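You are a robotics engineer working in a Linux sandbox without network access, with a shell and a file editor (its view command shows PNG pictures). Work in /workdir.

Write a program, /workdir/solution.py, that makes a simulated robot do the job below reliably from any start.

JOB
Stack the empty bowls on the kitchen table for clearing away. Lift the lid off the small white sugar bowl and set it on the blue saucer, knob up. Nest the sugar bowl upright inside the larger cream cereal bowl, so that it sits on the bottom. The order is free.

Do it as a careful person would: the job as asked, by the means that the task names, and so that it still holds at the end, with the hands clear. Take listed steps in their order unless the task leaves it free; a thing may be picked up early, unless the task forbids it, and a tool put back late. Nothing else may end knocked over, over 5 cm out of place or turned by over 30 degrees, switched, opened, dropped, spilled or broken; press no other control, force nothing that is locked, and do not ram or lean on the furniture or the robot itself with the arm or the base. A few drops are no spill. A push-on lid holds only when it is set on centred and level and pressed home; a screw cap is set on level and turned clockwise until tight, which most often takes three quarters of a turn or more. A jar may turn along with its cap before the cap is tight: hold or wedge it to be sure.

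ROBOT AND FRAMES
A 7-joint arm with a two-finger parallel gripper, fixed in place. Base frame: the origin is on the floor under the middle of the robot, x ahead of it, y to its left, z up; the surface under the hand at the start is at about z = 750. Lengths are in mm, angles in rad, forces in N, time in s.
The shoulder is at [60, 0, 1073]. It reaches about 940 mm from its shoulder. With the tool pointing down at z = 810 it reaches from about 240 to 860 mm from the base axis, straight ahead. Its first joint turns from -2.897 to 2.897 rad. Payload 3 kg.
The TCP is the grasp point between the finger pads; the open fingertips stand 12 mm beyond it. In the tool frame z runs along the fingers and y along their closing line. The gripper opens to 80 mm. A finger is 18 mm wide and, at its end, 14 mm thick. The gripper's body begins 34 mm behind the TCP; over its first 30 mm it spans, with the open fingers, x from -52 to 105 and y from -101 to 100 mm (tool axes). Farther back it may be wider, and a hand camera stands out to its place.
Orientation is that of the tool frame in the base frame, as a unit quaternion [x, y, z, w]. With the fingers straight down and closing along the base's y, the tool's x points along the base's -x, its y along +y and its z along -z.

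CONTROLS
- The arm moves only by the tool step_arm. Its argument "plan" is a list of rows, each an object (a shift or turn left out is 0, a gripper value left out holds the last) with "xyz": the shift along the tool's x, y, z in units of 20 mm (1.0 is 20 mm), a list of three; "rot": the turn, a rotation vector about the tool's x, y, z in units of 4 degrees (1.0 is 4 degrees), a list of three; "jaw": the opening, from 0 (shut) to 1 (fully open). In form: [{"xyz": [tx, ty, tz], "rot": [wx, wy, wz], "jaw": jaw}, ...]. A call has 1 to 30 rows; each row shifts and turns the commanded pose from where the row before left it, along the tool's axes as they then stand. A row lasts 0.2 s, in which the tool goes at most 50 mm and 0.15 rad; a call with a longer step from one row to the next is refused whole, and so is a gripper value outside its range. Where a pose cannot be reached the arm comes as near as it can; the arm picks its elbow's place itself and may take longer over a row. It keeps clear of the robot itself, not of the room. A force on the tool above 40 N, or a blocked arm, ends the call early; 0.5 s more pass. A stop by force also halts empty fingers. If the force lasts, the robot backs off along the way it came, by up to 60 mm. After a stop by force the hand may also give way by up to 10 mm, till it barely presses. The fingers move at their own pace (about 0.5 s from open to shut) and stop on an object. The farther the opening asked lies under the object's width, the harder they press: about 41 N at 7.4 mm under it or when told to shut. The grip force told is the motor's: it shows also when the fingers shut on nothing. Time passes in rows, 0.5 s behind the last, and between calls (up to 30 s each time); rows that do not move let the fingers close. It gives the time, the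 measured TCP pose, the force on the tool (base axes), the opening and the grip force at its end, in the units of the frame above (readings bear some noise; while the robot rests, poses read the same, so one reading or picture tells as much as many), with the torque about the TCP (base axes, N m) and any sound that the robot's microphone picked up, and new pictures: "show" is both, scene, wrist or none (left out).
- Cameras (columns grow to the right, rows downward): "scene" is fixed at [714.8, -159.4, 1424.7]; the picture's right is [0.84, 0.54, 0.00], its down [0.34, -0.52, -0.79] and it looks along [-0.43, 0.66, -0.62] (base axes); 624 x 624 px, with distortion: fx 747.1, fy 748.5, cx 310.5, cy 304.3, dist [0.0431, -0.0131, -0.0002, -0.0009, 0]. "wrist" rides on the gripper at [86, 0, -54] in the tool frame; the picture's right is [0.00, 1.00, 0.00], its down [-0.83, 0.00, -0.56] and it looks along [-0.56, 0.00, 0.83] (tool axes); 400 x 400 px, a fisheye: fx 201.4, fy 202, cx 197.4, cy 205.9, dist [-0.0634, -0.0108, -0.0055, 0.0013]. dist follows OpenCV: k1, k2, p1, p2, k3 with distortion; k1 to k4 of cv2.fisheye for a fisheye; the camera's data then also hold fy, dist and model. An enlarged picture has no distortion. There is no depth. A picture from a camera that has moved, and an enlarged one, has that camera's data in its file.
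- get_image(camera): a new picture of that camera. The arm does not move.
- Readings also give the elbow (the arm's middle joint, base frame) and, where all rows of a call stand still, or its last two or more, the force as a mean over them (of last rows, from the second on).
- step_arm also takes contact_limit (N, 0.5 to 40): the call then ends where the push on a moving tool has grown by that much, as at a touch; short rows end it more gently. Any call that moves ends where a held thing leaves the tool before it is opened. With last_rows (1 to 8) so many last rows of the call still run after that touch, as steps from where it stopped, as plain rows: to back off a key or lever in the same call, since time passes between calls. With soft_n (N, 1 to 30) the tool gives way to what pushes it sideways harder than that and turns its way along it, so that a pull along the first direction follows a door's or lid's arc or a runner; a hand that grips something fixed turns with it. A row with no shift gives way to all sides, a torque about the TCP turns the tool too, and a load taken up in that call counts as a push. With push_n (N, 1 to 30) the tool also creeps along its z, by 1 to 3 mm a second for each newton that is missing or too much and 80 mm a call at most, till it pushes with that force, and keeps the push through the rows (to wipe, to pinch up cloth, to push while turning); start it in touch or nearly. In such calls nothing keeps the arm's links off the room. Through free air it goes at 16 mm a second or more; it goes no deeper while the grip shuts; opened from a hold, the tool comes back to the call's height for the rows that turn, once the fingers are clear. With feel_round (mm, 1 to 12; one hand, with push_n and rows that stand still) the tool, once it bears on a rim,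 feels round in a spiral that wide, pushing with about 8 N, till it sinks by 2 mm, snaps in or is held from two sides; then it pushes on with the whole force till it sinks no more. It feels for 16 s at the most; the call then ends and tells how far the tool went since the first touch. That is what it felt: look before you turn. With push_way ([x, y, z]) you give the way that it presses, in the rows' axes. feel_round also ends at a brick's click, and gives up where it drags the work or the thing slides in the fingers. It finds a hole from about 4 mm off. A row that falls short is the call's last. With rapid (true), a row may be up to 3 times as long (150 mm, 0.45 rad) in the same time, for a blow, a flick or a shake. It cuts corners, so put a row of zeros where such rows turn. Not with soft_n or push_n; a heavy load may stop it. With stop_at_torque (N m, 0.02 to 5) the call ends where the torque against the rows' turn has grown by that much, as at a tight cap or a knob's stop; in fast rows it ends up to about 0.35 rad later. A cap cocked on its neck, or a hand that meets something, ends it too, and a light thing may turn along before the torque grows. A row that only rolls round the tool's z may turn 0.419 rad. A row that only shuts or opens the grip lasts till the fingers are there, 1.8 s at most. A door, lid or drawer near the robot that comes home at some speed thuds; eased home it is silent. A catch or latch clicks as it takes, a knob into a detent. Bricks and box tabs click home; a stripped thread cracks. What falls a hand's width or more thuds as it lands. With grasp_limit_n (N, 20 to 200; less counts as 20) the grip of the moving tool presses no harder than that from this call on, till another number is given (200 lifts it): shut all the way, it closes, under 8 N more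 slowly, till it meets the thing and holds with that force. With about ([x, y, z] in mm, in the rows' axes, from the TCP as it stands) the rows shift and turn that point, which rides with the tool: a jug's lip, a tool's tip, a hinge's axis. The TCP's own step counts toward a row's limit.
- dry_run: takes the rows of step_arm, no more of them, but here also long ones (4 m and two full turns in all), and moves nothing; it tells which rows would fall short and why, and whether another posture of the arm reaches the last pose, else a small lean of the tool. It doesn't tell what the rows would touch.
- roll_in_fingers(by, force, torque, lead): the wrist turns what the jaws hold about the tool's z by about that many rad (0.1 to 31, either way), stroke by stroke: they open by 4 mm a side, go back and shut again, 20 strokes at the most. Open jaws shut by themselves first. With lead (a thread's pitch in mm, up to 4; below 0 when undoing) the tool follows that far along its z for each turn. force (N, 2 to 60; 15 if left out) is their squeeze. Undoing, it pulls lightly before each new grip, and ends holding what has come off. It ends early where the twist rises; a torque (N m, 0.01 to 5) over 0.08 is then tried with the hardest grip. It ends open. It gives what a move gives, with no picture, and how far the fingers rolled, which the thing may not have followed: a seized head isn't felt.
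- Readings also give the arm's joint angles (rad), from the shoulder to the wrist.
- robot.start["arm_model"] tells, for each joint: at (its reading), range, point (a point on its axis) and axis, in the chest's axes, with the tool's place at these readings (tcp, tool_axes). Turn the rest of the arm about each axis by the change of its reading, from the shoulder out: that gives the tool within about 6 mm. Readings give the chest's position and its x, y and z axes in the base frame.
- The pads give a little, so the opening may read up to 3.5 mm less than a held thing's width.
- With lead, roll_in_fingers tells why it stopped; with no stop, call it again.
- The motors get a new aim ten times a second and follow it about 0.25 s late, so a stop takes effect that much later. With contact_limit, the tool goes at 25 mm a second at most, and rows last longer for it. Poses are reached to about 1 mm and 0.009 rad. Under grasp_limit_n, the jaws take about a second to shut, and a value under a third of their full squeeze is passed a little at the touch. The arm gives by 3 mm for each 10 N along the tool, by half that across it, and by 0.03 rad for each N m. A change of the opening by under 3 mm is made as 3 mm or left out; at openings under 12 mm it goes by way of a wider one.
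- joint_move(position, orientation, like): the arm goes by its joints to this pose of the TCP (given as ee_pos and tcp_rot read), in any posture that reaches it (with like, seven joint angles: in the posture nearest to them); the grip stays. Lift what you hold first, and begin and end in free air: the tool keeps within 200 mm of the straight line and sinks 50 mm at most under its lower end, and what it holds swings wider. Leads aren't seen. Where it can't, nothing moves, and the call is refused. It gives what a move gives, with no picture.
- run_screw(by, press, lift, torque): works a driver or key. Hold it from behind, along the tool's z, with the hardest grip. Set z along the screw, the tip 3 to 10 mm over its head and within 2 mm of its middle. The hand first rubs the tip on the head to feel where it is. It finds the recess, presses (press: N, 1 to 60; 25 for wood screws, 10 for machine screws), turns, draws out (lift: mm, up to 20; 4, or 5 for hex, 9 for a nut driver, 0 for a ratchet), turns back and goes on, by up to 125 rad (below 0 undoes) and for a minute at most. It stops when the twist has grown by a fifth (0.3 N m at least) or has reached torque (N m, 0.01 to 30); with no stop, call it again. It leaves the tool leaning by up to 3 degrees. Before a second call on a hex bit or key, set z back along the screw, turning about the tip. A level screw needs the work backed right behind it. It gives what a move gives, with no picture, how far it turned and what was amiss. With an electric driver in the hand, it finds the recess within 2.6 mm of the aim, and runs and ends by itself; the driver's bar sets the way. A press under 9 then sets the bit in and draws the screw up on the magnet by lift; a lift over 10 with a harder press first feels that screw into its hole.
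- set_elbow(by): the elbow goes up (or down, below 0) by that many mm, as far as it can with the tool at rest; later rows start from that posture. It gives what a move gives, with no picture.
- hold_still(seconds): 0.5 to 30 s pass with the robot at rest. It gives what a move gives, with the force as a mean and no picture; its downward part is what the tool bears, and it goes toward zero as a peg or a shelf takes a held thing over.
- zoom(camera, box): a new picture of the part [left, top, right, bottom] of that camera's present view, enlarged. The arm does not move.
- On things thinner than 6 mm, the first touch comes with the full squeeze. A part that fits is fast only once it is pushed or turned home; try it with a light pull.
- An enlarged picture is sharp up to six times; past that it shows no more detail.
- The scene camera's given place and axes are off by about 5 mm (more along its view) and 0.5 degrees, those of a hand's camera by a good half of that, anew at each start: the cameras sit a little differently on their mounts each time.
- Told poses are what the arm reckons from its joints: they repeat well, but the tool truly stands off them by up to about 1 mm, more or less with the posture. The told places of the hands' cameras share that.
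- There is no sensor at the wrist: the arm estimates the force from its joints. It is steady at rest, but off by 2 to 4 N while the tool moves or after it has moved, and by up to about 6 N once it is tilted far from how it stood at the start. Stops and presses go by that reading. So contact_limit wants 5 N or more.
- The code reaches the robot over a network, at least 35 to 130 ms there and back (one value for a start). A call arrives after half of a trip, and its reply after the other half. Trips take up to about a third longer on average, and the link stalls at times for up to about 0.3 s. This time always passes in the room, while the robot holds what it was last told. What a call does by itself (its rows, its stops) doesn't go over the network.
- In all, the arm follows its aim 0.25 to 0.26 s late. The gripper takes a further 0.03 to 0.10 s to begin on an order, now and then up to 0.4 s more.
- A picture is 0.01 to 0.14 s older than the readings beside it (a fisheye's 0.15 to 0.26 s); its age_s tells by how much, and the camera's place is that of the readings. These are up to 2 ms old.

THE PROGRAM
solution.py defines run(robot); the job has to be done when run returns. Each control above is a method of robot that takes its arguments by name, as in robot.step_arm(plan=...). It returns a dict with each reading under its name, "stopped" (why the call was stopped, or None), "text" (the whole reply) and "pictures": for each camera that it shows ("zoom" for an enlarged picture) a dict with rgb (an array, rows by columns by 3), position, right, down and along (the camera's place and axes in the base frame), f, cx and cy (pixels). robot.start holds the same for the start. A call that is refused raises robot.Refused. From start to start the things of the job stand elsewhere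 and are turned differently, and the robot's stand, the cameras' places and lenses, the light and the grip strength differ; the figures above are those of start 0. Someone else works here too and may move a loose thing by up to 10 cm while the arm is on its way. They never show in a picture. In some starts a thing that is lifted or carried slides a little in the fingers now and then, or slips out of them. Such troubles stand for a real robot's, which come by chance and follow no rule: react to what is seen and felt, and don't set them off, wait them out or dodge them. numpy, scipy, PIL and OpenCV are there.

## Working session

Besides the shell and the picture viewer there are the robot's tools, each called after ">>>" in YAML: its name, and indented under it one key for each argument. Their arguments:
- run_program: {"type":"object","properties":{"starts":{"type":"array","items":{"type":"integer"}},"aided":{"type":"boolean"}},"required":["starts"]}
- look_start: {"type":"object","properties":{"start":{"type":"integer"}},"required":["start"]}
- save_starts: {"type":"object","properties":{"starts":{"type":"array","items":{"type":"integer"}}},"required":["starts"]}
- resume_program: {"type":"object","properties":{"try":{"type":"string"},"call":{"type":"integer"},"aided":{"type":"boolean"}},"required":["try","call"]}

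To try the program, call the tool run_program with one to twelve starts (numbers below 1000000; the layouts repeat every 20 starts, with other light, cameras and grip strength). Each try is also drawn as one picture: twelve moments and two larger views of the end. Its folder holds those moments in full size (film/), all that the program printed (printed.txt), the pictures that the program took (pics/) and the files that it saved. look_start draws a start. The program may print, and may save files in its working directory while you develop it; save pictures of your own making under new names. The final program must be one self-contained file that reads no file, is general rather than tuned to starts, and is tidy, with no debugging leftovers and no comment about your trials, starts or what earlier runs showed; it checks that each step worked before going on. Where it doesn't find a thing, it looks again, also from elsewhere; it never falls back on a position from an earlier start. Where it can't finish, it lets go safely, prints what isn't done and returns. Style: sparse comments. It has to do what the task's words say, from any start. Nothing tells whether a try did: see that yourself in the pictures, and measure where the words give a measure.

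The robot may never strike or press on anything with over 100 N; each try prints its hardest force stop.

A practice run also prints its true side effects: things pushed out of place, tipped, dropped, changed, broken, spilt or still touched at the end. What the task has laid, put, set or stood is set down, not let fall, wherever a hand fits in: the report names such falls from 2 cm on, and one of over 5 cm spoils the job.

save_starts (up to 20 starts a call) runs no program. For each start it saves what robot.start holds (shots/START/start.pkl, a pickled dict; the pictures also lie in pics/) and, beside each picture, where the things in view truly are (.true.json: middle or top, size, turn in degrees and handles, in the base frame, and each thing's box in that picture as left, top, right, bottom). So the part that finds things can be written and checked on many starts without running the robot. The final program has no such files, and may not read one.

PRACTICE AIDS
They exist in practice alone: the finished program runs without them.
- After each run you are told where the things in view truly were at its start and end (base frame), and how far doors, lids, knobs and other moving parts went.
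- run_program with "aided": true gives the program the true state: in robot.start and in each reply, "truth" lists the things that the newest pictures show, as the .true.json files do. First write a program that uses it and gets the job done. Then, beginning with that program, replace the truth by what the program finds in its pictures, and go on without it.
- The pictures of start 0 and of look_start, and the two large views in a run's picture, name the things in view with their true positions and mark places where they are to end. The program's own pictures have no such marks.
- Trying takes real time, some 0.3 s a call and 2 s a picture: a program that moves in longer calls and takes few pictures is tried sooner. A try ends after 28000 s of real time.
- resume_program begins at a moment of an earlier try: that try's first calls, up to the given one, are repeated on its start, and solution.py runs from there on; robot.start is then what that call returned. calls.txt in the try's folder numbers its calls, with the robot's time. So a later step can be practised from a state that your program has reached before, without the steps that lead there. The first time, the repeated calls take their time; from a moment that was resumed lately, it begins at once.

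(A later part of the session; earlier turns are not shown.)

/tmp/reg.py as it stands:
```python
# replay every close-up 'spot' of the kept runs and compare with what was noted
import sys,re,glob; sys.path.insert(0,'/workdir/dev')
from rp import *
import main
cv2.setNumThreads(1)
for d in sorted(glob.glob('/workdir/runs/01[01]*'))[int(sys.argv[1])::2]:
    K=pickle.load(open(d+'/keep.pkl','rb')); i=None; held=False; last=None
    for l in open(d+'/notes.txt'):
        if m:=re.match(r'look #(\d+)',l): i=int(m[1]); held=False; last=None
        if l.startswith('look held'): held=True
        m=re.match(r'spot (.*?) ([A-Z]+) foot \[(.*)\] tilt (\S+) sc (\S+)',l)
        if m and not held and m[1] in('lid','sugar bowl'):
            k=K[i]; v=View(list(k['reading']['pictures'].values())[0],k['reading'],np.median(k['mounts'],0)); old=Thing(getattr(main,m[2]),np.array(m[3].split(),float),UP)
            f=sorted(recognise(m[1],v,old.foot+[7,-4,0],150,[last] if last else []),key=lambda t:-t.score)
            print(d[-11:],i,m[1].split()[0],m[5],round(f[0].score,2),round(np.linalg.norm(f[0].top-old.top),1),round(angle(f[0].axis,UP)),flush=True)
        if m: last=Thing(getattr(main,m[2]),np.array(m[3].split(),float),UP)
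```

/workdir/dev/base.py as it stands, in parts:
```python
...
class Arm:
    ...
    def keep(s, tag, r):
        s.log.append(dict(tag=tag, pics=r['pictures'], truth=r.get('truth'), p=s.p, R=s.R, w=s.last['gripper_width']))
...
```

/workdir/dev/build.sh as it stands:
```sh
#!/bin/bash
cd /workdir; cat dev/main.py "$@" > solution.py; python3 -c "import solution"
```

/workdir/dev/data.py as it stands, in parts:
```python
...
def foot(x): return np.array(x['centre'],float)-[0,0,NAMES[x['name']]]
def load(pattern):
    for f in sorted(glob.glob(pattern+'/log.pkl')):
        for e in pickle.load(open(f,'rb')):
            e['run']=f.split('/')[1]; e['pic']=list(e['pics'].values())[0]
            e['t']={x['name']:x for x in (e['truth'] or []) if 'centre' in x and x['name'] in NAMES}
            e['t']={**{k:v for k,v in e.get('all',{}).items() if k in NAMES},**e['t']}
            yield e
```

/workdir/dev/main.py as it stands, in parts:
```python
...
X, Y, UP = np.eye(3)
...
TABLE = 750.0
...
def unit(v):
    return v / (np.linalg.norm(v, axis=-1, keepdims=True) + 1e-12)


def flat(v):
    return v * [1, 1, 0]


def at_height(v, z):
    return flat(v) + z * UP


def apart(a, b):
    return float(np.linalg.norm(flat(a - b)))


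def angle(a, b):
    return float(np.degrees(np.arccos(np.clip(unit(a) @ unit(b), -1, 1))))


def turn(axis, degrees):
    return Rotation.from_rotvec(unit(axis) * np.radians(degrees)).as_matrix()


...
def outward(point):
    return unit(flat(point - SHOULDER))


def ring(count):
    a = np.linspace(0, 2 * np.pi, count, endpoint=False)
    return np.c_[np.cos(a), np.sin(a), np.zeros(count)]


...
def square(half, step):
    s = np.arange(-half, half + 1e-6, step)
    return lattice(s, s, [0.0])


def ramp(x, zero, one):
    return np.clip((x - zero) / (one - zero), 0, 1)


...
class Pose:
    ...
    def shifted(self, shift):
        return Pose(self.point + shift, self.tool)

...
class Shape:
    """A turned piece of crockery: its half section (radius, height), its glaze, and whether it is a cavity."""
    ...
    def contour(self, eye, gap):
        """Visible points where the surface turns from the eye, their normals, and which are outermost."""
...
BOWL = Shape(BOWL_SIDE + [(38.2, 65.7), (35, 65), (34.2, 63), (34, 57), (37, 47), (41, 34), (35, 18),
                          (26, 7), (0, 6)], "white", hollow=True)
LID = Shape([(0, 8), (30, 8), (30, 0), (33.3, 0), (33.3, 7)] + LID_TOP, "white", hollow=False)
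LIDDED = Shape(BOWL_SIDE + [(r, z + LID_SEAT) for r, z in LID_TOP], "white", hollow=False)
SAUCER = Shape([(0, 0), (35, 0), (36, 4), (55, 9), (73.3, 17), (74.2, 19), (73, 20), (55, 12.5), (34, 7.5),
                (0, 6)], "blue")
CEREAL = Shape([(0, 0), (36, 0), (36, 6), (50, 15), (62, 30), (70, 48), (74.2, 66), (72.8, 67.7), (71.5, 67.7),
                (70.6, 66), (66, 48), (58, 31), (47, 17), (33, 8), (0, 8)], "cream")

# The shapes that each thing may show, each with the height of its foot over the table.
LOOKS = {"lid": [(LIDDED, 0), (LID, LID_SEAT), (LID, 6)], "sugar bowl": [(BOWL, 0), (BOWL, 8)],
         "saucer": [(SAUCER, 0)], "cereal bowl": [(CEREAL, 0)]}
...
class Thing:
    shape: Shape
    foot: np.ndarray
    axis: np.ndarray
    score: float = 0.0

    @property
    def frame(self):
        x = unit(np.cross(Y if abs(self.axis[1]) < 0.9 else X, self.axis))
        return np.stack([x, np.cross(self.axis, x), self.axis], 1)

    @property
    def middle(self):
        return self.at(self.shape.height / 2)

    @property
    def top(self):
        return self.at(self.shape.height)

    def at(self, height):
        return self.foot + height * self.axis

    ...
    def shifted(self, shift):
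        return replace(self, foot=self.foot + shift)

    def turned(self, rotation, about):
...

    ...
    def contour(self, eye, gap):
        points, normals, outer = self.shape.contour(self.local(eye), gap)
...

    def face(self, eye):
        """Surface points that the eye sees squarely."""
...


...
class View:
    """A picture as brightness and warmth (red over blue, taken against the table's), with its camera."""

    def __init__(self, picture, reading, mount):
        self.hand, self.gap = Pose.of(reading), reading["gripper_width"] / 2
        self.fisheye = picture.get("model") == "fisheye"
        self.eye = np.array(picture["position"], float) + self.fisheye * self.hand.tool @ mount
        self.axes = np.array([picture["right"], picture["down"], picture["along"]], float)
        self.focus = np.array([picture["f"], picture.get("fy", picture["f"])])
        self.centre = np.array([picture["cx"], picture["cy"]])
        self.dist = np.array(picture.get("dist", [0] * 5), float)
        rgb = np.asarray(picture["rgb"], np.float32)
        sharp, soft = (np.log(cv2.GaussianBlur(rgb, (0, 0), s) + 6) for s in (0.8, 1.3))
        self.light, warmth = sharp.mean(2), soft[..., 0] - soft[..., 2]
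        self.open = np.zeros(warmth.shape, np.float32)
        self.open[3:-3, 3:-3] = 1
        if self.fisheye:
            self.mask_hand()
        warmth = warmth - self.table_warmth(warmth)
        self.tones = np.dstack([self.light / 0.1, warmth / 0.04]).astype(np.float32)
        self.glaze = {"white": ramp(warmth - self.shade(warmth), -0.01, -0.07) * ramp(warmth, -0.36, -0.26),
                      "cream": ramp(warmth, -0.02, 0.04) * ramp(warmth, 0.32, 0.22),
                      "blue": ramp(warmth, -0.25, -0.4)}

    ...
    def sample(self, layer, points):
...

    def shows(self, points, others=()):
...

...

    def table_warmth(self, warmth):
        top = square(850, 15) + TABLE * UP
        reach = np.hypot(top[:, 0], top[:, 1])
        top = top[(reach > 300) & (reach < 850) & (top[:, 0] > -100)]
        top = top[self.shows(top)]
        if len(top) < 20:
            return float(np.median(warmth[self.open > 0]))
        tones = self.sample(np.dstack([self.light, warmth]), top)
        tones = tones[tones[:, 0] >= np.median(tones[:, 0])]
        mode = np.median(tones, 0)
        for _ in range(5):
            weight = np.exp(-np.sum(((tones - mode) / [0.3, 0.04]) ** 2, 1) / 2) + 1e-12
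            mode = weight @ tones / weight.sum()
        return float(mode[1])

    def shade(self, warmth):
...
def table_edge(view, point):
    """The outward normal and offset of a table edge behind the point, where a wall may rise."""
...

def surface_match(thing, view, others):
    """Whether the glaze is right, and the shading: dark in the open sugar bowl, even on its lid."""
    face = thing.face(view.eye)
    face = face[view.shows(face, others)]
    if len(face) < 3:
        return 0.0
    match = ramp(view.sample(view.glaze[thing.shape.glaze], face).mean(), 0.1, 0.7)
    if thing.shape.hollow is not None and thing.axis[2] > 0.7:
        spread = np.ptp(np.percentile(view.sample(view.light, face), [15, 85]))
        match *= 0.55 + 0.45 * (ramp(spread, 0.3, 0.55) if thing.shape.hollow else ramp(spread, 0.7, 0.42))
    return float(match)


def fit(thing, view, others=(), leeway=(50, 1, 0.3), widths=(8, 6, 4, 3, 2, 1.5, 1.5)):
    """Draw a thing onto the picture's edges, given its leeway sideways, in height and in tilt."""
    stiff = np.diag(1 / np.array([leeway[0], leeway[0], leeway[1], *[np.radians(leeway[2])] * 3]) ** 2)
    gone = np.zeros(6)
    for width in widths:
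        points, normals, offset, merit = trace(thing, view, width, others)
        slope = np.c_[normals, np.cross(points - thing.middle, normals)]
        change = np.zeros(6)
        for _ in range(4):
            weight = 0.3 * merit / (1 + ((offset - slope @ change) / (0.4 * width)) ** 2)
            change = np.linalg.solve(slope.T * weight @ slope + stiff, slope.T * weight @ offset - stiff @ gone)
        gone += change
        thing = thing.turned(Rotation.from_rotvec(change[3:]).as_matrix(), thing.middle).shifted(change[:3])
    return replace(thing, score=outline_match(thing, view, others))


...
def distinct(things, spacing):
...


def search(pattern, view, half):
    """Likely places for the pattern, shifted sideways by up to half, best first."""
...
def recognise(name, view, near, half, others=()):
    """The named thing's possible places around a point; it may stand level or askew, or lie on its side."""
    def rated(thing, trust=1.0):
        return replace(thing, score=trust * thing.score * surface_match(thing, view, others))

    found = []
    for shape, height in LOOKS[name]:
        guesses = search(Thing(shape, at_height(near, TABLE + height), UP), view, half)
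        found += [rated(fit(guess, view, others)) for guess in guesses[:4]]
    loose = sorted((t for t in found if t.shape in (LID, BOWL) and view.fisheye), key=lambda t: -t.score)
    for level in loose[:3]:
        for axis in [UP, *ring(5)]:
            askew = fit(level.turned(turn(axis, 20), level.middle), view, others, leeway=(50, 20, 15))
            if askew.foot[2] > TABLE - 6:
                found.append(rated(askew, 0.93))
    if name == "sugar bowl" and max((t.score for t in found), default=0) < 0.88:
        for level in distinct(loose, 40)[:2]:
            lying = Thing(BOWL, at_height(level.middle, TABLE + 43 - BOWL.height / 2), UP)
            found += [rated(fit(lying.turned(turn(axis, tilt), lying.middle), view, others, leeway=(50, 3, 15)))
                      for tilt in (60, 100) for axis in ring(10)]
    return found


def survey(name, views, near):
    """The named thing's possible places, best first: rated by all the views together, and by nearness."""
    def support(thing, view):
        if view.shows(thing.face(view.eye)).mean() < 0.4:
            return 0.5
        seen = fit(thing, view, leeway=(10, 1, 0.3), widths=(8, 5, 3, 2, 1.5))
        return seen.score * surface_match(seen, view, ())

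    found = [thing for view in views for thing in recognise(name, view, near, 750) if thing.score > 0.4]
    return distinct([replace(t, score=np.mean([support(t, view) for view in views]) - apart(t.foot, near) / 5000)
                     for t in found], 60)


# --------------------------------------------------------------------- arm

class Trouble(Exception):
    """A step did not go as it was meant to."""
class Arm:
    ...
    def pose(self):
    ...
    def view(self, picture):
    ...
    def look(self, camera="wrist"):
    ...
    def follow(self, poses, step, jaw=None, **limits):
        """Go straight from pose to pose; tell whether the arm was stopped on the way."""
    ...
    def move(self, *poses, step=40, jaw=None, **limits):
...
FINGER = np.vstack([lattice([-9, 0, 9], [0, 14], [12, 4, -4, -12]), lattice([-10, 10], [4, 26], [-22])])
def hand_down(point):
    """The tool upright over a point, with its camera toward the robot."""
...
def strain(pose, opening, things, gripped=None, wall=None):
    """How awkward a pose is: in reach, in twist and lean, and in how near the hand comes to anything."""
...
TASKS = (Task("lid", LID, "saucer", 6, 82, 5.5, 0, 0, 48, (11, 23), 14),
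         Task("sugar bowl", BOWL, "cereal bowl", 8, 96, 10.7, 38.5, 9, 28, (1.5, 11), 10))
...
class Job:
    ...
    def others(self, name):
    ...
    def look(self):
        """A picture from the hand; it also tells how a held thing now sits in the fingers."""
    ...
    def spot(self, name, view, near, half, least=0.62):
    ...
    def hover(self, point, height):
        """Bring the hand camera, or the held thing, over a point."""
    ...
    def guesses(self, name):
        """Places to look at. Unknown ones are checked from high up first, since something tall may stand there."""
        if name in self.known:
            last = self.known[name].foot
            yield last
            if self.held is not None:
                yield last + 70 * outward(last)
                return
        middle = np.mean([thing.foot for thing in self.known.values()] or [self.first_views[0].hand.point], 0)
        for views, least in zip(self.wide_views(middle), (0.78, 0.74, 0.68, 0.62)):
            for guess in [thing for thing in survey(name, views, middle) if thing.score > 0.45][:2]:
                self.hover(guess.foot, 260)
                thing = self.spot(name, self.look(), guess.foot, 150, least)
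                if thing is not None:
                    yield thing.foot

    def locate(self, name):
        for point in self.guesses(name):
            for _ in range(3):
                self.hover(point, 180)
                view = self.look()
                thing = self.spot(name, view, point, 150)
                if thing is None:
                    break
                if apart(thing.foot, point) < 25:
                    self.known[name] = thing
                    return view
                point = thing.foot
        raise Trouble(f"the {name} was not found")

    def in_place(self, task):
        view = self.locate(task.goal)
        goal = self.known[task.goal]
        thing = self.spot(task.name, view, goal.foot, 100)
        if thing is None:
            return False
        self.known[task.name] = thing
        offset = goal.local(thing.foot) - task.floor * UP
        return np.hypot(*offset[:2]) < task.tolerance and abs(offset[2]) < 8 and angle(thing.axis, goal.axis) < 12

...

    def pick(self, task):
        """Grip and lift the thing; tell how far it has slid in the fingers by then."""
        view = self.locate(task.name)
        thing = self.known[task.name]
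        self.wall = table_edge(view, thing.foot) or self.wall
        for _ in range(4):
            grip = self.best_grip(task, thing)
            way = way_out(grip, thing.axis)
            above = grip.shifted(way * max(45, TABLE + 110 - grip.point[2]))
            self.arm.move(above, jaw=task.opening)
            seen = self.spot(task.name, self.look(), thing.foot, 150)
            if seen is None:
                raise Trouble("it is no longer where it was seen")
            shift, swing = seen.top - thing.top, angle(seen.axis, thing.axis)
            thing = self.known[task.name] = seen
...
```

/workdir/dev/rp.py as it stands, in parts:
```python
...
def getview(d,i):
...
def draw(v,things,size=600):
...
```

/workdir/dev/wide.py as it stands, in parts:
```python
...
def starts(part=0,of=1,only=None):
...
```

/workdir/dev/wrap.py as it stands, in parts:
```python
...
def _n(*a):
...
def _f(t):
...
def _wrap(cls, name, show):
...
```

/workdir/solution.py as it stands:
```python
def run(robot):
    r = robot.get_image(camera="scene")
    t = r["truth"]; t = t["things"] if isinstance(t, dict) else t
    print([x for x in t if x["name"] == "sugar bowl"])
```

View /tmp/m.png

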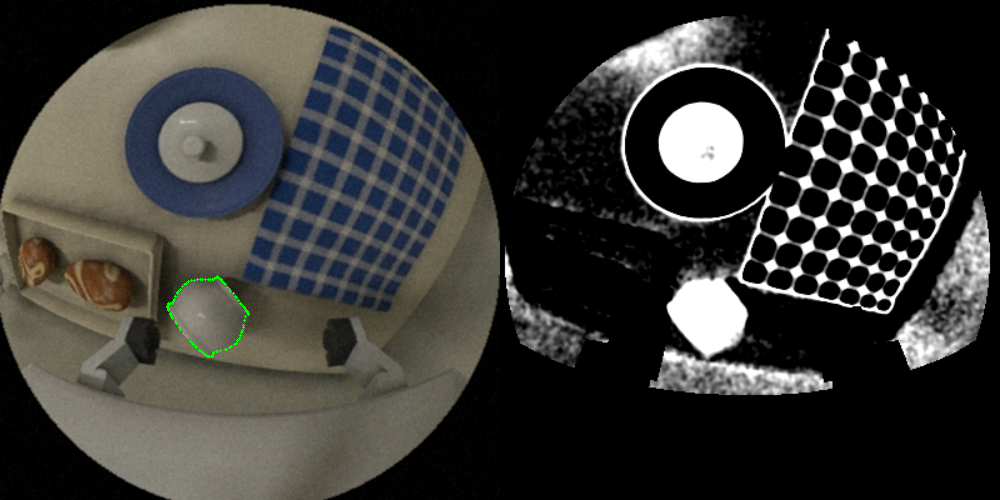

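```bash
cd /workdir && python3 - <<'E'
s=open('dev/main.py').read()
def rep(a,b,n=1):
    global s
    assert s.count(a)==n,(a,s.count(a))
    s=s.replace(a,b)
rep('''
# The shapes that each thing may show''','''BALL = Shape([(42 * np.sin(a), 42 - 42 * np.cos(a)) for a in np.linspace(0, np.pi, 9)], "white")

# The shapes that each thing may show''')
rep('''    def at(self, height):
''','''    @property
    def lying(self):
        return angle(self.axis, UP) > 45

    def at(self, height):
''')
rep("if thing.shape.hollow is not None and thing.axis[2] > 0.7:","if thing.shape.hollow is not None and not thing.lying:")
a=s.index('    loose = sorted((t for t in found'); b=s.index('def survey(')
s=s[:a]+'''    if not view.fisheye:
        return found
    for level in sorted((t for t in found if t.shape in (LID, BOWL)), key=lambda t: -t.score)[:3]:
        for axis in [UP, *ring(5)]:
            askew = fit(level.turned(turn(axis, 20), level.middle), view, others, leeway=(50, 20, 15))
            if askew.foot[2] > TABLE - 6:
                found.append(rated(askew, 0.93))
    if name == "sugar bowl" and all(t.score < 0.88 for t in found):
        for ball in distinct(search(Thing(BALL, at_height(near, TABLE), UP), view, half), 40)[:3]:
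            bowl = Thing(BOWL, ball.middle - BOWL.height / 2 * UP, UP)
            lying = [fit(bowl.turned(turn(axis, tilt), bowl.middle), view, others, leeway=(50, 3, 15))
                     for tilt in (60, 100) for axis in ring(10)]
            found += [rated(thing) for thing in lying if angle(thing.axis, UP) < 112]
    return found


'''+s[b:]
a=s.index('def survey('); b=s.index('# --------------------------------------------------------------------- arm')
s=s[:a]+'''def survey(name, views, near, half, others=()):
    """The named thing's possible places, best first: rated by all the views together, and by nearness."""
    def support(thing, view):
        if view.shows(thing.face(view.eye), others).mean() < 0.4:
            return 0.5
        seen = fit(thing, view, others, leeway=(10, 1, 0.3), widths=(8, 5, 3, 2, 1.5))
        return seen.score * surface_match(seen, view, others)

    found = [thing for view in views for thing in recognise(name, view, near, half, others) if thing.score > 0.4]
    return distinct([replace(t, score=np.mean([support(t, view) for view in views]) - apart(t.middle, near) / 5000)
                     for t in found], 60)


'''+s[b:]
rep("survey(name, views, middle) if","survey(name, views, middle, 750) if")
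rep("last = self.known[name].foot","last = self.known[name].middle")
rep('''                self.hover(guess.foot, 260)
                thing = self.spot(name, self.look(), guess.foot, 150, least)
                if thing is not None:
                    yield thing.foot
''','''                self.hover(guess.middle, 260)
                thing = self.spot(name, self.look(), guess.middle, 150, least)
                if thing is not None:
                    yield thing.middle
''')
rep("if apart(thing.foot, point) < 25:","if apart(thing.middle, point) < 25:")
rep("point = thing.foot\n","point = thing.middle\n")
rep('''    def pick(self, task):
''','''    def right(self, name):
        """Roll a lying bowl onto its foot: fingertips that pass just over an upright bowl catch the raised rim."""
        near, views = self.known[name].middle, []
        for side in (-70, 70):
            self.hover(near + side * np.cross(UP, outward(near)), 180)
            views.append(self.look())
        found = survey(name, views, near, 100, self.others(name))
        if not found or found[0].score < 0.55:
            raise Trouble("it is not plain how it lies")
        bowl = self.known[name] = found[0]
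        if not bowl.lying:
            return
        mouth, tilt = unit(flat(bowl.axis)), angle(bowl.axis, UP)
        ends = [bowl.middle + mouth * offset for offset in (0.7 * tilt + 5, -0.7 * tilt - 25)]
        level = max(TABLE, bowl.middle[2] - BOWL.radius) + BOWL.height + 4
        tools = [turn(UP, twist) @ hand_down(near) @ turn(Y, -lean)
                 for twist in range(-90, 91, 30) for lean in (0, 15, 30)]
        strokes = [[Pose(at_height(p, level - (FINGER @ tool[2]).min()), tool) for p in ends] for tool in tools]
        start, end = min(strokes, key=lambda poses: sum(strain(pose, 0, [], wall=self.wall) for pose in poses))
        self.arm.move(start.shifted(45 * UP), jaw=0)
        self.arm.follow([start, end], 5, contact_limit=10)
        self.arm.move(self.arm.pose.shifted(60 * UP))
        self.locate(name)

    def pick(self, task):
''')
rep('''        thing = self.known[task.name]
        self.wall = table_edge(view, thing.foot) or self.wall
        for _ in range(4):
''','''        self.wall = table_edge(view, self.known[task.name].middle) or self.wall
        if task.shape is BOWL and self.known[task.name].lying:
            self.right(task.name)
        thing = self.known[task.name]
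        for _ in range(4):
            if thing.lying:
                raise Trouble("it lies on its side")
''')
open('dev/main.py','w').write(s)
E
cat > /tmp/l3.py <<'E'
import sys,re,time,itertools; sys.path.insert(0,'/workdir/dev')
from rp import *
cv2.setNumThreads(1)
S={'016_start1004':([476,410,794],[(34,35),(35,115),(40,42),(42,43)],[365,426],[414,115]),'016_start1005':([354,352,791],[(22,142),(23,142),(24,27),(27,28)],[339,495],[359,236]),'016_start1006':([441,623,791],[(30,31),(30,34)],[355,460],[339,196])}
for d,(c,P,sa,ce) in S.items():
    c=np.array(c,float); oth=[Thing(SAUCER,np.r_[sa,750.],UP),Thing(CEREAL,np.r_[ce,750.],UP),Thing(LID,np.r_[sa,756.],UP)]
    for p in P:
        t0=time.time(); t=survey('sugar bowl',[getview(d,i) for i in p],c+[5,-5,0],100,oth)[0]
        print(d[-4:],p,f'sc {t.score:.2f} tilt {angle(t.axis,UP):.0f} az {np.degrees(np.arctan2(t.axis[1],t.axis[0])):.0f} err',(t.middle-c).round(),f'{time.time()-t0:.1f}s')
E
OMP_NUM_THREADS=1 timeout 500 python3 /tmp/l3.py &  OMP_NUM_THREADS=1 timeout 500 python3 /tmp/l1.py | cut -c1-110 | tail -10; wait
cat > dev/res.py <<'E'

# ---- development: resume with things known
_jinit2 = Job.__init__
def _init2(job, robot):
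    robot.start["pictures"] = {c: robot.get_image(camera=c)["pictures"][c] for c in ("scene", "wrist")}
    _jinit2(job, robot); job.undone = [TASKS[1], TASKS[0]]
    job.known["sugar bowl"] = Thing(BOWL, at_height(job.arm.pose.point, TABLE), UP)
Job.__init__ = _init2
_wrap(Job, "right", lambda s, a, k, r: "done")
_sv = survey
def survey(*a, **k):
    r = _sv(*a, **k); _n("survey", a[0], [_f(t) + f" az {np.degrees(np.arctan2(t.axis[1], t.axis[0])):.0f}" for t in r[:2]]); return r
E
dev/build.sh dev/wrap.py dev/res.py
```

```text
1005 22 [ 26. -96. 139.] sc 0.85 tilt 62 az 95 err [-2. -1.  0.] | alt 0.60 tilt 97 az -131 4.2s
1005 23 [  4. -70. 139.] sc 0.81 tilt 62 az 94 err [-2. -1.  1.] | alt 0.73 tilt 107 az 46 3.9s
1005 24 [-33. -11. 299.] sc 0.75 tilt 62 az 94 err [-1. -2.  1.] | alt 0.70 tilt 24 az -86 3.7s
1005 26 [-26. -42. 218.] sc 0.82 tilt 63 az 92 err [-1. -3. -0.] | alt 0.68 tilt 0 az -45 3.7s
1005 27 [-32.  61. 219.] sc 0.83 tilt 103 az 87 err [-2. -1.  2.] | alt 0.81 tilt 0 az 163 3.6s
1005 28 [-33. -37. 139.] sc 0.83 tilt 61 az 92 err [-2. -2.  1.] | alt 0.58 tilt 108 az 129 3.7s
1005 142 [-49.  82. 140.] sc 0.80 tilt 7 az -132 err [  3.   4. -14.] | alt 0.79 tilt 107 az -51 3.7s
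1006 30 [-90. -88. 138.] sc 0.81 tilt 64 az 2 err [-1. -0.  1.] | alt 0.68 tilt 63 az 59 3.8s
1006 31 [-41. -10. 219.] sc 0.87 tilt 58 az -0 err [ 0. -0.  2.] | alt 0.69 tilt 98 az 13 3.8s
1006 34 [-54. -89. 220.] sc 0.85 tilt 57 az -0 err [1. 0. 2.] | alt 0.69 tilt 88 az 15 3.6s
1004 (34, 35) sc 0.85 tilt 99 az -7 err [ 1. -1.  1.] 11.9s
1004 (35, 115) sc 0.84 tilt 98 az -10 err [-1. -1. -1.] 10.7s
1004 (40, 42) sc 0.86 tilt 103 az -8 err [-0. -0.  0.] 14.0s
1004 (42, 43) sc 0.88 tilt 102 az -8 err [-1. -1. -0.] 13.2s
1005 (22, 142) sc 0.82 tilt 62 az 95 err [-2. -1.  0.] 10.3s
1005 (23, 142) sc 0.81 tilt 62 az 94 err [-2. -1.  1.] 9.0s
1005 (24, 27) sc 0.80 tilt 62 az 94 err [-1. -2.  1.] 9.2s
1005 (27, 28) sc 0.83 tilt 61 az 92 err [-2. -2.  1.] 8.8s
1006 (30, 31) sc 0.86 tilt 58 az -0 err [ 0. -0.  2.] 8.9s
1006 (30, 34) sc 0.84 tilt 57 az -0 err [1. 0. 2.] 9.7s
```

>>> resume_program:
  try: "016_start1004"
  call: 90

```text
start 1004: the program ran to its end; ended at 450 s after 152 calls; force stops 0; side effects: sugar bowl tipped; picture: runs/020_start1004/film.png
truly, at the start (base frame, mm): sugar bowl lid middle [431.0, 686.0, 826.0], turned -15.0 degrees; saucer middle [365.0, 426.0, 760.0], turned 4.0 degrees; sugar bowl middle [431.0, 686.0, 782.0], turned -15.0 degrees; cereal bowl top [414.0, 115.0, 758.0], turned 46.0 degrees; bread roll middle [567.0, 528.0, 776.0]; tea towel middle [202.0, 586.0, 753.0], its own corners [[3.0, 549.0, 751.0], [8.0, 547.0, 753.0], [12.0, 552.0, 754.0], [15.0, 555.0, 756.0]], 26% lying open; bread tray middle [617.0, 482.0, 770.0], turned -45.0 degrees; bread roll middle [661.0, 433.0, 778.0]; cereal bowl middle [414.0, 115.0, 784.0], turned 46.0 degrees
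truly, at the end (base frame, mm): sugar bowl lid middle [367.0, 427.0, 774.0], turned -22.0 degrees; saucer middle [365.0, 426.0, 760.0], turned 3.0 degrees; sugar bowl middle [476.0, 410.0, 794.0], turned -145.0 degrees; cereal bowl top [414.0, 115.0, 758.0], turned 46.0 degrees; cereal bowl middle [414.0, 115.0, 784.0], turned 46.0 degrees; tea towel middle [202.0, 586.0, 753.0], its own corners [[3.0, 549.0, 751.0], [8.0, 547.0, 753.0], [12.0, 552.0, 754.0], [15.0, 555.0, 756.0]], 26% lying open; bread roll middle [567.0, 528.0, 776.0]; bread tray middle [617.0, 482.0, 770.0], turned -45.0 degrees; bread roll middle [661.0, 433.0, 778.0]; teaspoon middle [580.0, 127.0, 757.0], turned 45.0 degrees
sugar bowl: the arm fell short of its aim
sugar bowl: the arm fell short of its aim
sugar bowl: the arm fell short of its aim
sugar bowl: the arm fell short of its aim
sugar bowl: the arm fell short of its aim
sugar bowl: the arm fell short of its aim
sugar bowl: the arm fell short of its aim
sugar bowl: the arm fell short of its aim
Not done: the sugar bowl is not set on the bottom of the cereal bowl.
```

>>> resume_program:
  try: "016_start1005"
  call: 60

```text
start 1005: the program ran to its end; ended at 214 s after 65 calls; force stops 0; side effects: none; picture: runs/021_start1005/film.png
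truly, at the start (base frame, mm): sugar bowl lid middle [396.0, 721.0, 826.0], turned -15.0 degrees; saucer middle [339.0, 495.0, 760.0], turned -45.0 degrees; sugar bowl middle [396.0, 721.0, 782.0], turned -15.0 degrees; cereal bowl top [359.0, 238.0, 758.0], turned 5.0 degrees; cereal bowl middle [359.0, 238.0, 784.0], turned 5.0 degrees; teaspoon middle [544.0, 163.0, 757.0], turned 45.0 degrees; dish cloth middle [699.0, -38.0, 751.0], its own corners [[477.0, -35.0, 751.0], [690.0, -251.0, 751.0], [910.0, -42.0, 751.0], [698.0, 174.0, 751.0]], 100% lying open; tumbler middle [719.0, 295.0, 796.0], turned -45.0 degrees
truly, at the end (base frame, mm): sugar bowl lid middle [340.0, 495.0, 774.0], turned -11.0 degrees; saucer middle [339.0, 495.0, 760.0], turned -45.0 degrees; sugar bowl middle [362.0, 221.0, 790.0], turned -34.0 degrees; cereal bowl top [359.0, 219.0, 758.0], turned 2.0 degrees; cereal bowl middle [359.0, 219.0, 784.0], turned 2.0 degrees; teaspoon middle [544.0, 163.0, 757.0], turned 45.0 degrees; bread roll middle [626.0, 468.0, 778.0]; tumbler middle [719.0, 295.0, 796.0], turned -45.0 degrees; bread tray middle [581.0, 518.0, 770.0], turned -45.0 degrees; bread roll middle [532.0, 564.0, 776.0]
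```

>>> resume_program:
  try: "016_start1006"
  call: 73

```text
start 1006: the program ran to its end; ended at 405 s after 145 calls; force stops 0; side effects: none; picture: runs/022_start1006/film.png
truly, at the start (base frame, mm): sugar bowl lid middle [431.0, 686.0, 826.0], turned -15.0 degrees; saucer middle [355.0, 460.0, 760.0], turned -43.0 degrees; sugar bowl middle [431.0, 686.0, 782.0], turned -15.0 degrees; cereal bowl top [339.0, 196.0, 758.0], turned -155.0 degrees; tea towel middle [202.0, 586.0, 753.0], its own corners [[3.0, 549.0, 751.0], [8.0, 547.0, 753.0], [12.0, 552.0, 754.0], [15.0, 555.0, 756.0]], 26% lying open
truly, at the end (base frame, mm): sugar bowl lid middle [355.0, 460.0, 774.0], turned -15.0 degrees; saucer middle [355.0, 460.0, 760.0], turned -43.0 degrees; sugar bowl middle [391.0, 621.0, 786.0], turned -15.0 degrees; cereal bowl top [339.0, 196.0, 758.0], turned -155.0 degrees; cereal bowl middle [339.0, 196.0, 784.0], turned -155.0 degrees; tea towel middle [201.0, 586.0, 753.0], its own corners [[3.0, 549.0, 751.0], [8.0, 546.0, 753.0], [12.0, 552.0, 754.0], [15.0, 555.0, 756.0]], 26% lying open; bread roll middle [567.0, 528.0, 776.0]; bread tray middle [617.0, 482.0, 770.0], turned -45.0 degrees; bread roll middle [661.0, 433.0, 778.0]; teaspoon middle [580.0, 127.0, 757.0], turned 45.0 degrees
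sugar bowl: it is not plain how it lies
sugar bowl: it is no longer where it was seen
sugar bowl: the arm fell short of its aim
sugar bowl: the arm fell short of its aim
sugar bowl: the arm fell short of its aim
sugar bowl: stopped in row 1: the arm was blocked (arm near the robot's body); the commanded pose is now the measured one
sugar bowl: it lies on its side
sugar bowl: it lies on its side
Not done: the sugar bowl is not set on the bottom of the cereal bowl.
```

```bash
cd /workdir && sed -n 9,34p runs/020_start1004/notes.txt | cut -c1-170; echo; grep -v '^look #' runs/022_start1006/notes.txt | sed -n 7,75p | cut -c1-190
```

```text
look #2 () mounts 3 [ 0.6 -0.4 -4.8]
spot sugar bowl BOWL foot [319.4  51.6 802.6] tilt 108.3 sc 0.82
follow [451. 122. 930.] twist 0 lean 0 err [ 0.2 -0.3 -0.4] w 80.0 F [0.9, -1.4, -0.6] t 154.9 
look #3 () mounts 4 [ 0.4 -0.6 -4.8]
spot sugar bowl BOWL foot [319.4  49.  802.5] tilt 109.5 sc 0.87
follow [470.   8. 930.] twist 0 lean 0 err [-0.3 -0.5  0.4] w 80.0 F [-1.3, -0.1, -0.4] t 159.2 
look #4 () mounts 5 [ 0.6 -0.6 -4.8]
follow [406. 220. 930.] twist 0 lean 0 err [ 0.1  1.5 -0.6] w 80.0 F [0.6, -1.3, -0.1] t 161.5 
look #5 () mounts 5 [ 0.6 -0.6 -4.8]
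survey sugar bowl ['BOWL foot [330.3 -24.7 798.4] tilt 102.8 sc 0.67 az 128', 'BOWL foot [236.8 104.4 800.1] tilt 104.1 sc 0.62 az 49']
follow [263.  61. 877.] twist 22 lean 0 err [47.8 52.5 17.1] w 0.0 F [0.5, -0.6, -0.7] t 170.1 
follow [263.  61. 877.] twist 22 lean 0 err [48.  52.6 17.2] w 0.0 F [0.4, -0.5, -0.6] t 170.9 
jaw (11.0,) w 11.0 f 0.0 F [0.5, -0.6, -0.9]
follow [310. 113. 924.] twist 22 lean 0 err [-0.3 -0.1  0.2] w 11.0 F [0.9, -1.0, 0.1] t 173.4 
recover done
follow [450. 127. 930.] twist 0 lean 0 err [ 1.1 -0.4  0.7] w 80.0 F [0.5, -1.0, -0.9] t 174.8 
look #6 () mounts 5 [ 0.6 -0.6 -4.8]
spot cereal bowl CEREAL foot [414.7 116.1 749.6] tilt 0.0 sc 1.00
follow [451. 127. 950.] twist 0 lean 0 err [-0.8  0.5  0.2] w 80.0 F [0.9, 0.9, -0.5] t 175.9 
unwind [1.623, -0.667, -1.368, 2.608, -0.866, 0.911, 0.616] [0.312, -0.182, 0.002, 2.505, -0.003, 0.815, 0.002]
follow [470.   1. 930.] twist 0 lean 0 err [-0.2  0.5 -0.9] w 80.0 F [1.4, -1.3, -0.2] t 180.3 
look #7 () mounts 5 [ 0.6 -0.6 -4.8]
spot sugar bowl BOWL foot [327.   29.4 800.3] tilt 106.9 sc 0.88
follow [ 456. -106.  930.] twist 0 lean 0 err [ 0.3 -0.3  1.1] w 80.0 F [1.7, 0.0, -0.9] t 184.7 
look #8 () mounts 5 [ 0.6 -0.6 -4.8]
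follow [453. 116. 930.] twist 0 lean 0 err [-1.1  0.4 -0.5] w 80.0 F [1.3, -1.0, -1.3] t 186.8 

spot sugar bowl BOWL foot [216.2 118.1 801.4] tilt 107.2 sc 0.79
follow [389. 245. 930.] twist 0 lean 0 err [-0.  -0.5 -0.2] w 80.1 F [0.7, 0.0, -0.2] t 147.7 
spot sugar bowl BOWL foot [217.9 120.7 777.1] tilt 63.2 sc 0.63
follow [357. 283. 930.] twist 0 lean 0 err [-0.4  0.9  0.5] w 80.1 F [1.0, -1.2, -1.3] t 152.0 
spot sugar bowl BOWL foot [194.5 146.1 799.9] tilt 104.4 sc 0.82
follow [420. 196. 930.] twist 0 lean 0 err [ 0.6 -0.7  0.2] w 80.1 F [-1.5, 0.4, -0.5] t 156.6 
follow [250. 363. 930.] twist 0 lean 0 err [0.2 0.6 0. ] w 80.1 F [0.7, -0.7, -0.8] t 158.6 
survey sugar bowl ['BOWL foot [176.5 247.  782. ] tilt 71.6 sc 0.54 az -128', 'BOWL foot [245.6 132.1 781.9] tilt 72.8 sc 0.53 az -44']
follow [250. 364. 960.] twist 0 lean 0 err [-0.6 -0.6 -0.1] w 80.1 F [0.2, -0.6, -1.4] t 167.1 
recover done
follow [394. 238. 930.] twist 0 lean 0 err [ 0.3 -0.5 -0.4] w 80.1 F [0.4, -1.0, -1.1] t 168.7 
spot cereal bowl CEREAL foot [337.1 197.3 749.6] tilt 0.0 sc 0.99
follow [348. 292. 930.] twist 0 lean 1 err [-0.6  0.8 -0.4] w 80.1 F [0.6, -1.4, -1.4] t 170.0 
spot sugar bowl BOWL foot [230.7 189.6 775.3] tilt 59.6 sc 0.69
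follow [413. 209. 930.] twist 0 lean 0 err [ 0.9 -0.5 -0.3] w 80.1 F [-1.0, 0.5, -0.4] t 173.9 
follow [234. 371. 930.] twist 0 lean 0 err [-0.9  0.2 -0.6] w 80.1 F [1.4, -1.9, -0.4] t 176.1 
survey sugar bowl ['BOWL foot [151.6 208.9 759.8] tilt 25.1 sc 0.58 az 111', 'BOWL foot [271.8 123.  758.2] tilt 16.2 sc 0.51 az 172']
right done
best_grip twist 1 lean 37 wall None strain 20.6
follow [106. 257. 856.] twist 2 lean 37 err [ 0.5 -0.3  0.7] w 27.7 F [0.5, 1.4, -0.4] t 185.4 
spot sugar bowl None
follow [105. 257. 886.] twist 3 lean 37 err [ 0.1  0.3 -0.9] w 27.7 F [-0.8, -0.3, -1.4] t 189.4 
recover done
follow [394. 238. 930.] twist 0 lean 0 err [0.2 0.8 0.6] w 79.9 F [-1.0, 0.0, -1.1] t 192.6 
spot cereal bowl CEREAL foot [338.1 196.7 750. ] tilt 0.0 sc 0.96
follow [209. 382. 930.] twist 0 lean 0 err [-0.7 -0.1 -0.7] w 79.9 F [0.5, -3.0, -0.5] t 194.6 
spot sugar bowl BOWL foot [158.3 263.4 782.7] tilt 71.5 sc 0.63
follow [285. 343. 930.] twist 0 lean 0 err [ 0.6  0.1 -0.3] w 79.9 F [-1.2, 0.8, -1.1] t 198.1 
follow [ 76. 410. 930.] twist 0 lean 0 err [-0.   0.5 -0.3] w 79.9 F [1.0, -0.5, -0.6] t 200.1 
survey sugar bowl ['BOWL foot [195.  222.9 799.5] tilt 103.6 sc 0.58 az -124', 'BOWL foot [ 83.8 280.9 799.5] tilt 102.9 sc 0.54 az -143']
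follow [134. 132. 877.] twist 0 lean 0 err [-28.  136.8  26.6] w 0.0 F [-1.2, 0.7, -1.3] t 209.2 
follow [134. 132. 877.] twist 0 lean 0 err [-28.1 137.1  26.6] w 0.0 F [-1.1, 0.9, -1.5] t 210.0 
jaw (11.0,) w 11.0 f 0.1 F [-1.1, 0.7, -1.5]
follow [106. 269. 933.] twist 0 lean 0 err [ 0.1 -0.  -0.1] w 11.0 F [-0.6, 0.0, -1.6] t 212.3 
recover done
follow [395. 237. 930.] twist 0 lean 0 err [0.5 1.1 0.3] w 79.9 F [-1.2, -0.3, -1.3] t 214.7 
spot cereal bowl CEREAL foot [338.7 198.1 749.5] tilt 0.0 sc 1.00
follow [270. 352. 930.] twist 0 lean 0 err [-1.6 -0.7 -0.6] w 79.9 F [1.1, -1.4, -0.6] t 216.4 
spot sugar bowl BOWL foot [148.3 225.4 779.4] tilt 67.9 sc 0.70
follow [268. 351. 950.] twist 0 lean 0 err [ 0.7  0.  -0.3] w 79.9 F [0.1, -1.0, -1.4] t 219.2 
unwind [-0.134, -0.447, 1.237, 2.648, 0.63, 0.754, -0.452] [1.021, -0.182, 0.014, 2.503, 0.007, 0.819, -0.005]
follow [350. 289. 930.] twist 0 lean 0 err [0.2 0.4 0. ] w 79.9 F [-1.3, -0.1, -1.0] t 223.1 
follow [140. 402. 930.] twist 0 lean 0 err [-0.1  1.2 -0.2] w 79.9 F [0.9, -1.0, -0.9] t 225.1 
survey sugar bowl ['BOWL foot [194.  147.8 799.9] tilt 104.2 sc 0.62 az 36', 'BOWL foot [103.8 254.7 758.6] tilt 14.1 sc 0.55 az -177']
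follow [283. 212. 877.] twist 19 lean 0 err [ 0.3 -1.1  0.6] w 0.0 F [0.4, 0.0, -1.6] t 231.7 
follow [141. 109. 832.] twist 17 lean 0 err [106.9  78.8  -0.6] w 0.0 F [0.4, 0.3, -1.5] t 237.9 
follow [248. 188. 891.] twist 17 lean 0 err [ -0.1   0.  -60.1] w 0.0 F [0.5, 0.4, -1.4] t 238.7 
follow [248. 188. 891.] twist 17 lean 0 err [ -0.1   0.  -60.1] w 0.0 F [0.4, 0.5, -1.5] t 239.4 
jaw (11.0,) w 11.0 f 0.1 F [0.5, 0.4, -1.4]
follow [247. 188. 880.] twist 17 lean 0 err [  0.1  -0.  -48.9] w 11.0 F [0.5, 0.4, -1.4] t 241.1 
recover done
follow [247. 188. 950.] twist 17 lean 0 err [ 1.000e-01  0.000e+00 -1.189e+02] w 11.0 F [0.5, 0.2, -1.6] t 241.8 
unwind [-0.22, -0.469, 1.405, 3.032, 1.201, 0.497, -1.066] [0.777, -0.178, 0.009, 2.499, 0.003, 0.822, -0.007]
follow [394. 237. 930.] twist 0 lean 0 err [-0.  -0.2  0.4] w 80.1 F [-1.4, 0.3, -1.1] t 246.0 
spot cereal bowl CEREAL foot [337.2 195.6 749.9] tilt 0.0 sc 0.97
follow [344. 296. 930.] twist 0 lean 1 err [-0.6  0.2 -0.1] w 80.1 F [1.1, -1.1, -1.0] t 247.2 
spot sugar bowl BOWL foot [190.  154.8 800.9] tilt 105.0 sc 0.80
follow [405. 221. 930.] twist 1 lean 1 err [ 0.6 -0.3 -0.9] w 80.1 F [-0.3, -0.1, -0.5] t 250.6 
follow [227. 375. 930.] twist 0 lean 0 err [ 1.6  1.  -0.9] w 80.1 F [-0.3, -0.9, -0.3] t 253.2 
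survey sugar bowl ['BOWL foot [229.8  93.6 800.8] tilt 106.0 sc 0.58 az 49', 'BOWL foot [171.1 259.3 786.4] tilt 79.5 sc 0.57 az -135']
follow [302. 178. 877.] twist 17 lean 0 err [0.9 0.1 1.3] w 0.0 F [0.0, 0.3, -1.0] t 260.3 
follow [186.  42. 832.] twist 15 lean 0 err [ 91.3 107.5   0.2] w 0.0 F [-0.2, -0.2, -1.4] t 265.4 
follow [277. 150. 892.] twist 15 lean 0 err [  0.   0. -60.] w 0.0 F [-0.1, -0.2, -1.3] t 266.2 
follow [277. 150. 892.] twist 15 lean 0 err [  0.   0. -60.] w 0.0 F [-0.2, -0.2, -1.3] t 266.9 
jaw (11.0,) w 11.0 f 0.0 F [-0.4, -0.3, -1.3]
follow [277. 149. 880.] twist 15 lean 0 err [ -0.1  -0.1 -48.2] w 11.0 F [-0.5, -0.3, -1.4] t 269.4 
recover done
follow [277. 149. 950.] twist 15 lean 0 err [ 0.000e+00  1.000e-01 -1.182e+02] w 11.0 F [-0.5, -0.2, -1.5] t 270.1 
unwind [-0.405, -0.52, 1.426, 3.033, 1.246, 0.543, -0.534] [-0.403, -0.518, 1.426, 3.033, 1.244, 0.541, -0.534]
```

```bash
cd /workdir && cat > /tmp/l4.py <<'E'
import sys; sys.path.insert(0,'/workdir/dev')
from rp import *
ims=[]
for d,i,c in (('020_start1004',3,[319,60,790]),('020_start1004',7,[327,40,790]),('022_start1006',2,[216,118,790])):
    v=getview(d,i); t=max(recognise('sugar bowl',v,np.array(c,float),150),key=lambda t:t.score); print(t.score,t.middle)
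    face=t.face(v.eye); print('shown',v.shows(t.contour(v.eye,3)[0]).mean(),np.exp(v.sample(v.light,face)).mean(),np.exp(np.median(v.light[v.open>0])))
    ims.append(draw(v,[t],420))
cv2.imwrite('/tmp/m.png',np.hstack(ims))
E
python3 /tmp/l4.py
```

```text
0.8059207816373244 [300.02979969  72.21655654 791.28496956]
shown 0.6423357664233577 51.008812 146.92427
0.881370049821668 [309.66336986   3.21611828 790.84047631]
shown 0.6474820143884892 58.801167 148.1847
0.6039734873813642 [221.37938565 151.25019341 791.86308216]
shown 0.41935483870967744 21.567926 135.29936
```

View /tmp/m.png

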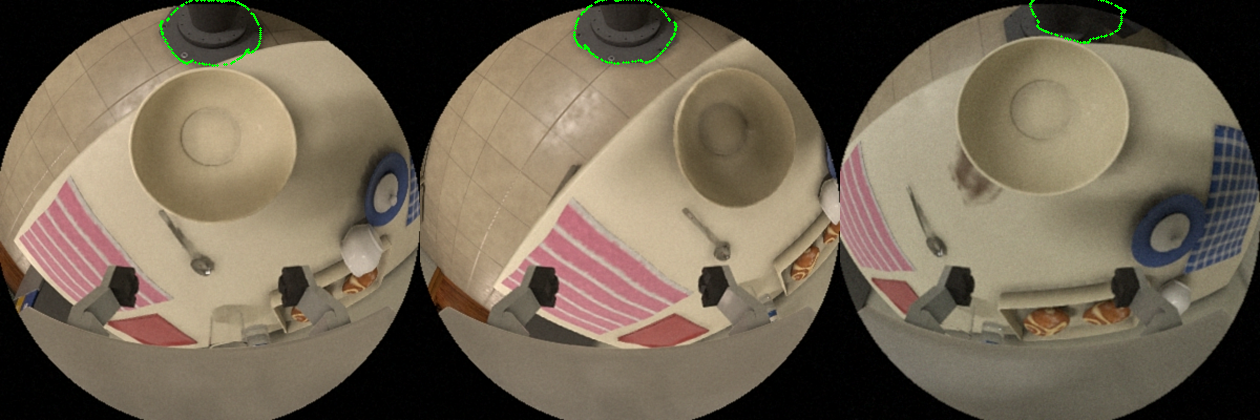

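```bash
cd /workdir && cat > /tmp/b1.py <<'E'
import sys,re,glob; sys.path.insert(0,'/workdir/dev')
from wide import *
import main
from collections import defaultdict
R=defaultdict(list)
def tl(v):
    top=square(850,15)+TABLE*UP; r=np.hypot(top[:,0],top[:,1]); top=top[(r>300)&(r<850)&(top[:,0]>-100)]; top=top[v.shows(top)]
    return np.percentile(v.sample(v.light,top),75)
def rel(t,v):
    f=t.face(v.eye); f=f[v.shows(f)]
    return np.exp(np.percentile(v.sample(v.light,f),85)-tl(v)) if len(f)>8 else 1
for n,V,T in starts(0,2):
    for v in V: R['wide',v.fisheye].append(rel(fit(Thing(LIDDED,at_height(T['lid'],TABLE),UP),v),v))
for d in sorted(glob.glob('/workdir/runs/01[01]*'))+sorted(glob.glob('/workdir/runs/016*10[47]?'))+sorted(glob.glob('/workdir/runs/016*100[1237]')):
    K=pickle.load(open(d+'/keep.pkl','rb'))
    for l in open(d+'/notes.txt'):
        if m:=re.match(r'look #(\d+)',l): i=int(m[1])
        m=re.match(r'spot (.*?) ([A-Z]+) foot \[(.*)\] tilt (\S+) sc (\S+)',l)
        if m and m[1] in('lid','sugar bowl') and float(m[5])>0.83:
            k=K[i]; v=View(list(k['reading']['pictures'].values())[0],k['reading'],np.median(k['mounts'],0)); t=Thing(getattr(main,m[2]),np.array(m[3].split(),float),UP)
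            R[m[2],t.foot[2]>754].append(rel(t,v))
for d,i,c in (('020_start1004',3,[319,60,790]),('020_start1004',7,[327,40,790]),('022_start1006',2,[216,118,790]),('016_start1006',30,[441,623,791]),('016_start1006',31,[441,623,791]),('016_start1004',35,[476,410,791]),('016_start1005',23,[354,352,791])):
    v=getview(d,i); t=max(recognise('sugar bowl',v,np.array(c,float),150),key=lambda t:t.score); print(d,rel(t,v).round(2))
for k,a in R.items(): print(k,len(a),np.sort(a)[:5].round(2),np.median(a).round(2))
E
OMP_NUM_THREADS=1 timeout 550 python3 /tmp/b1.py
```

```text
020_start1004 0.46
020_start1004 0.49
022_start1006 0.25
016_start1006 1.24
016_start1006 1.27
016_start1004 1.08
016_start1005 0.93
('wide', False) 50 [0.61 0.63 0.8  0.81 0.86] 1.04
('wide', True) 50 [0.62 0.63 0.77 0.81 0.83] 0.99
('LIDDED', np.False_) 56 [1.12 1.16 1.17 1.17 1.2 ] 1.28
('LID', np.True_) 96 [1.05 1.07 1.07 1.08 1.08] 1.18
('BOWL', np.False_) 87 [0.94 1.03 1.04 1.04 1.04] 1.14
('BOWL', np.True_) 36 [0.61 0.63 0.65 0.66 0.66] 0.82
('LID', np.False_) 3 [1.25 1.28 1.43] 1.28
```

```bash
cd /workdir && python3 - <<'E'
s=open('dev/main.py').read()
def rep(a,b,n=1):
    global s
    assert s.count(a)==n,(a,s.count(a))
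    s=s.replace(a,b)
rep('''"""A picture as brightness and warmth (red over blue, taken against the table's), with its camera."""''',
    '''"""A picture as light and warmth (red over blue), both taken against the table's, with its camera."""''')
rep('''        warmth = warmth - self.table_warmth(warmth)
''','''        table = self.table_tone(np.dstack([self.light, warmth]))
        self.light, warmth = self.light - table[0], warmth - table[1]
''')
rep('''    def table_warmth(self, warmth):''','''    def table_tone(self, tones):''')
rep('''        if len(top) < 20:
            return float(np.median(warmth[self.open > 0]))
        tones = self.sample(np.dstack([self.light, warmth]), top)
''','''        tones = self.sample(tones, top) if len(top) >= 20 else tones[self.open > 0]
''')
rep("        return float(mode[1])\n","        return mode.tolist()\n")
a=s.index('def surface_match('); b=s.index('def fit(')
s=s[:a]+'''def surface_match(thing, view, others):
    """Whether the glaze is right, and the shading: dark in the open sugar bowl, even on its lid."""
    shape, face = thing.shape, thing.face(view.eye)
    face = face[view.shows(face, others)]
    if len(face) < 3:
        return 0.0
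    match = ramp(view.sample(view.glaze[shape.glaze], face).mean(), 0.1, 0.7)
    dark, bright = np.percentile(view.sample(view.light, face), [15, 85])
    if shape.glaze == "white":
        match *= ramp(np.exp(bright), 0.35, 0.58)
    if shape.hollow is not None and not thing.lying:
        match *= 0.55 + 0.45 * (ramp(bright - dark, 0.3, 0.55) if shape.hollow else ramp(bright - dark, 0.7, 0.42))
    return float(match)


'''+s[b:]
a=s.index('    def locate(self, name):'); b=s.index('    def in_place(self, task):')
s=s[:a]+'''    def cross_check(self, name, near):
        """See a thing from two sides, since one picture doesn't tell which way it lies."""
        views = []
        for side in (-70, 70):
            self.hover(near + side * np.cross(UP, outward(near)), 180)
            views.append(self.look())
        return next((t for t in survey(name, views, near, 100, self.others(name)) if t.score > 0.68), None)

    def locate(self, name):
        for point in self.guesses(name):
            for _ in range(3):
                self.hover(point, 180)
                view = self.look()
                thing = self.spot(name, view, point, 150)
                if thing is not None and (thing.lying or thing.shape is BOWL and thing.score < 0.84):
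                    point = thing.middle
                    thing = self.cross_check(name, point)
                if thing is None:
                    break
                if apart(thing.middle, point) < 25:
                    self.known[name] = thing
                    return view
                point = thing.middle
        raise Trouble(f"the {name} was not found")

'''+s[b:]
a=s.index('    def right(self, name):'); b=s.index('        mouth, tilt = unit')
s=s[:a]+'''    def right(self, bowl):
        """Roll a lying bowl onto its foot: fingertips that pass just over an upright bowl catch the raised rim."""
'''+s[b:]
rep("hand_down(near) @ turn(Y, -lean)","hand_down(bowl.middle) @ turn(Y, -lean)")
rep('''        self.arm.move(self.arm.pose.shifted(60 * UP))
        self.locate(name)
''','''        self.arm.move(self.arm.pose.shifted(60 * UP))
''')
rep('''            self.right(task.name)
''','''            self.right(self.known[task.name])
            self.locate(task.name)
''')
open('dev/main.py','w').write(s)
r=open('dev/res.py').read()
r=r.replace('''    job.known["sugar bowl"] = Thing(BOWL, at_height(job.arm.pose.point, TABLE), UP)
''','''    job.known["sugar bowl"] = Thing(BOWL, at_height(job.arm.pose.point + 60 * outward(job.arm.pose.point), TABLE), UP)
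''')
open('dev/res.py','w').write(r)
E
dev/build.sh dev/wrap.py dev/res.py; export OMP_NUM_THREADS=1; python3 /tmp/l4.py;  python3 /tmp/reg.py 0 > /tmp/reg0.txt & python3 /tmp/reg.py 1 > /tmp/reg1.txt; wait; cat /tmp/reg[01].txt | awk '$6>3 || $5<$4-0.06'
```

```text
0.43187706154116634 [469.43337434   7.17907974 791.91368716]
shown 1.0 1.0890532 0.8583353
0.515341146891648 [309.66337288   3.216115   790.84046892]
shown 0.6474820143884892 0.349834 0.8816157
0.5204536965024987 [263.97941306 109.78114872 792.03231818]
shown 0.6415094339622641 0.47433722 0.8846203
010_start60 30 sugar 0.72 0.39 43.7 106
010_start60 31 sugar 0.78 0.5 32.2 68
010_start60 32 sugar 0.79 0.52 45.6 99
010_start60 35 sugar 0.76 0.5 38.5 99
010_start60 38 sugar 0.76 0.48 42.9 111
010_start60 41 sugar 0.76 0.49 44.3 112
010_start60 44 sugar 0.76 0.49 43.7 97
011_start68 2 lid 0.70 0.72 12.8 23
011_start68 3 lid 0.64 0.64 4.2 7
011_start68 7 lid 0.63 0.44 50.3 22
```

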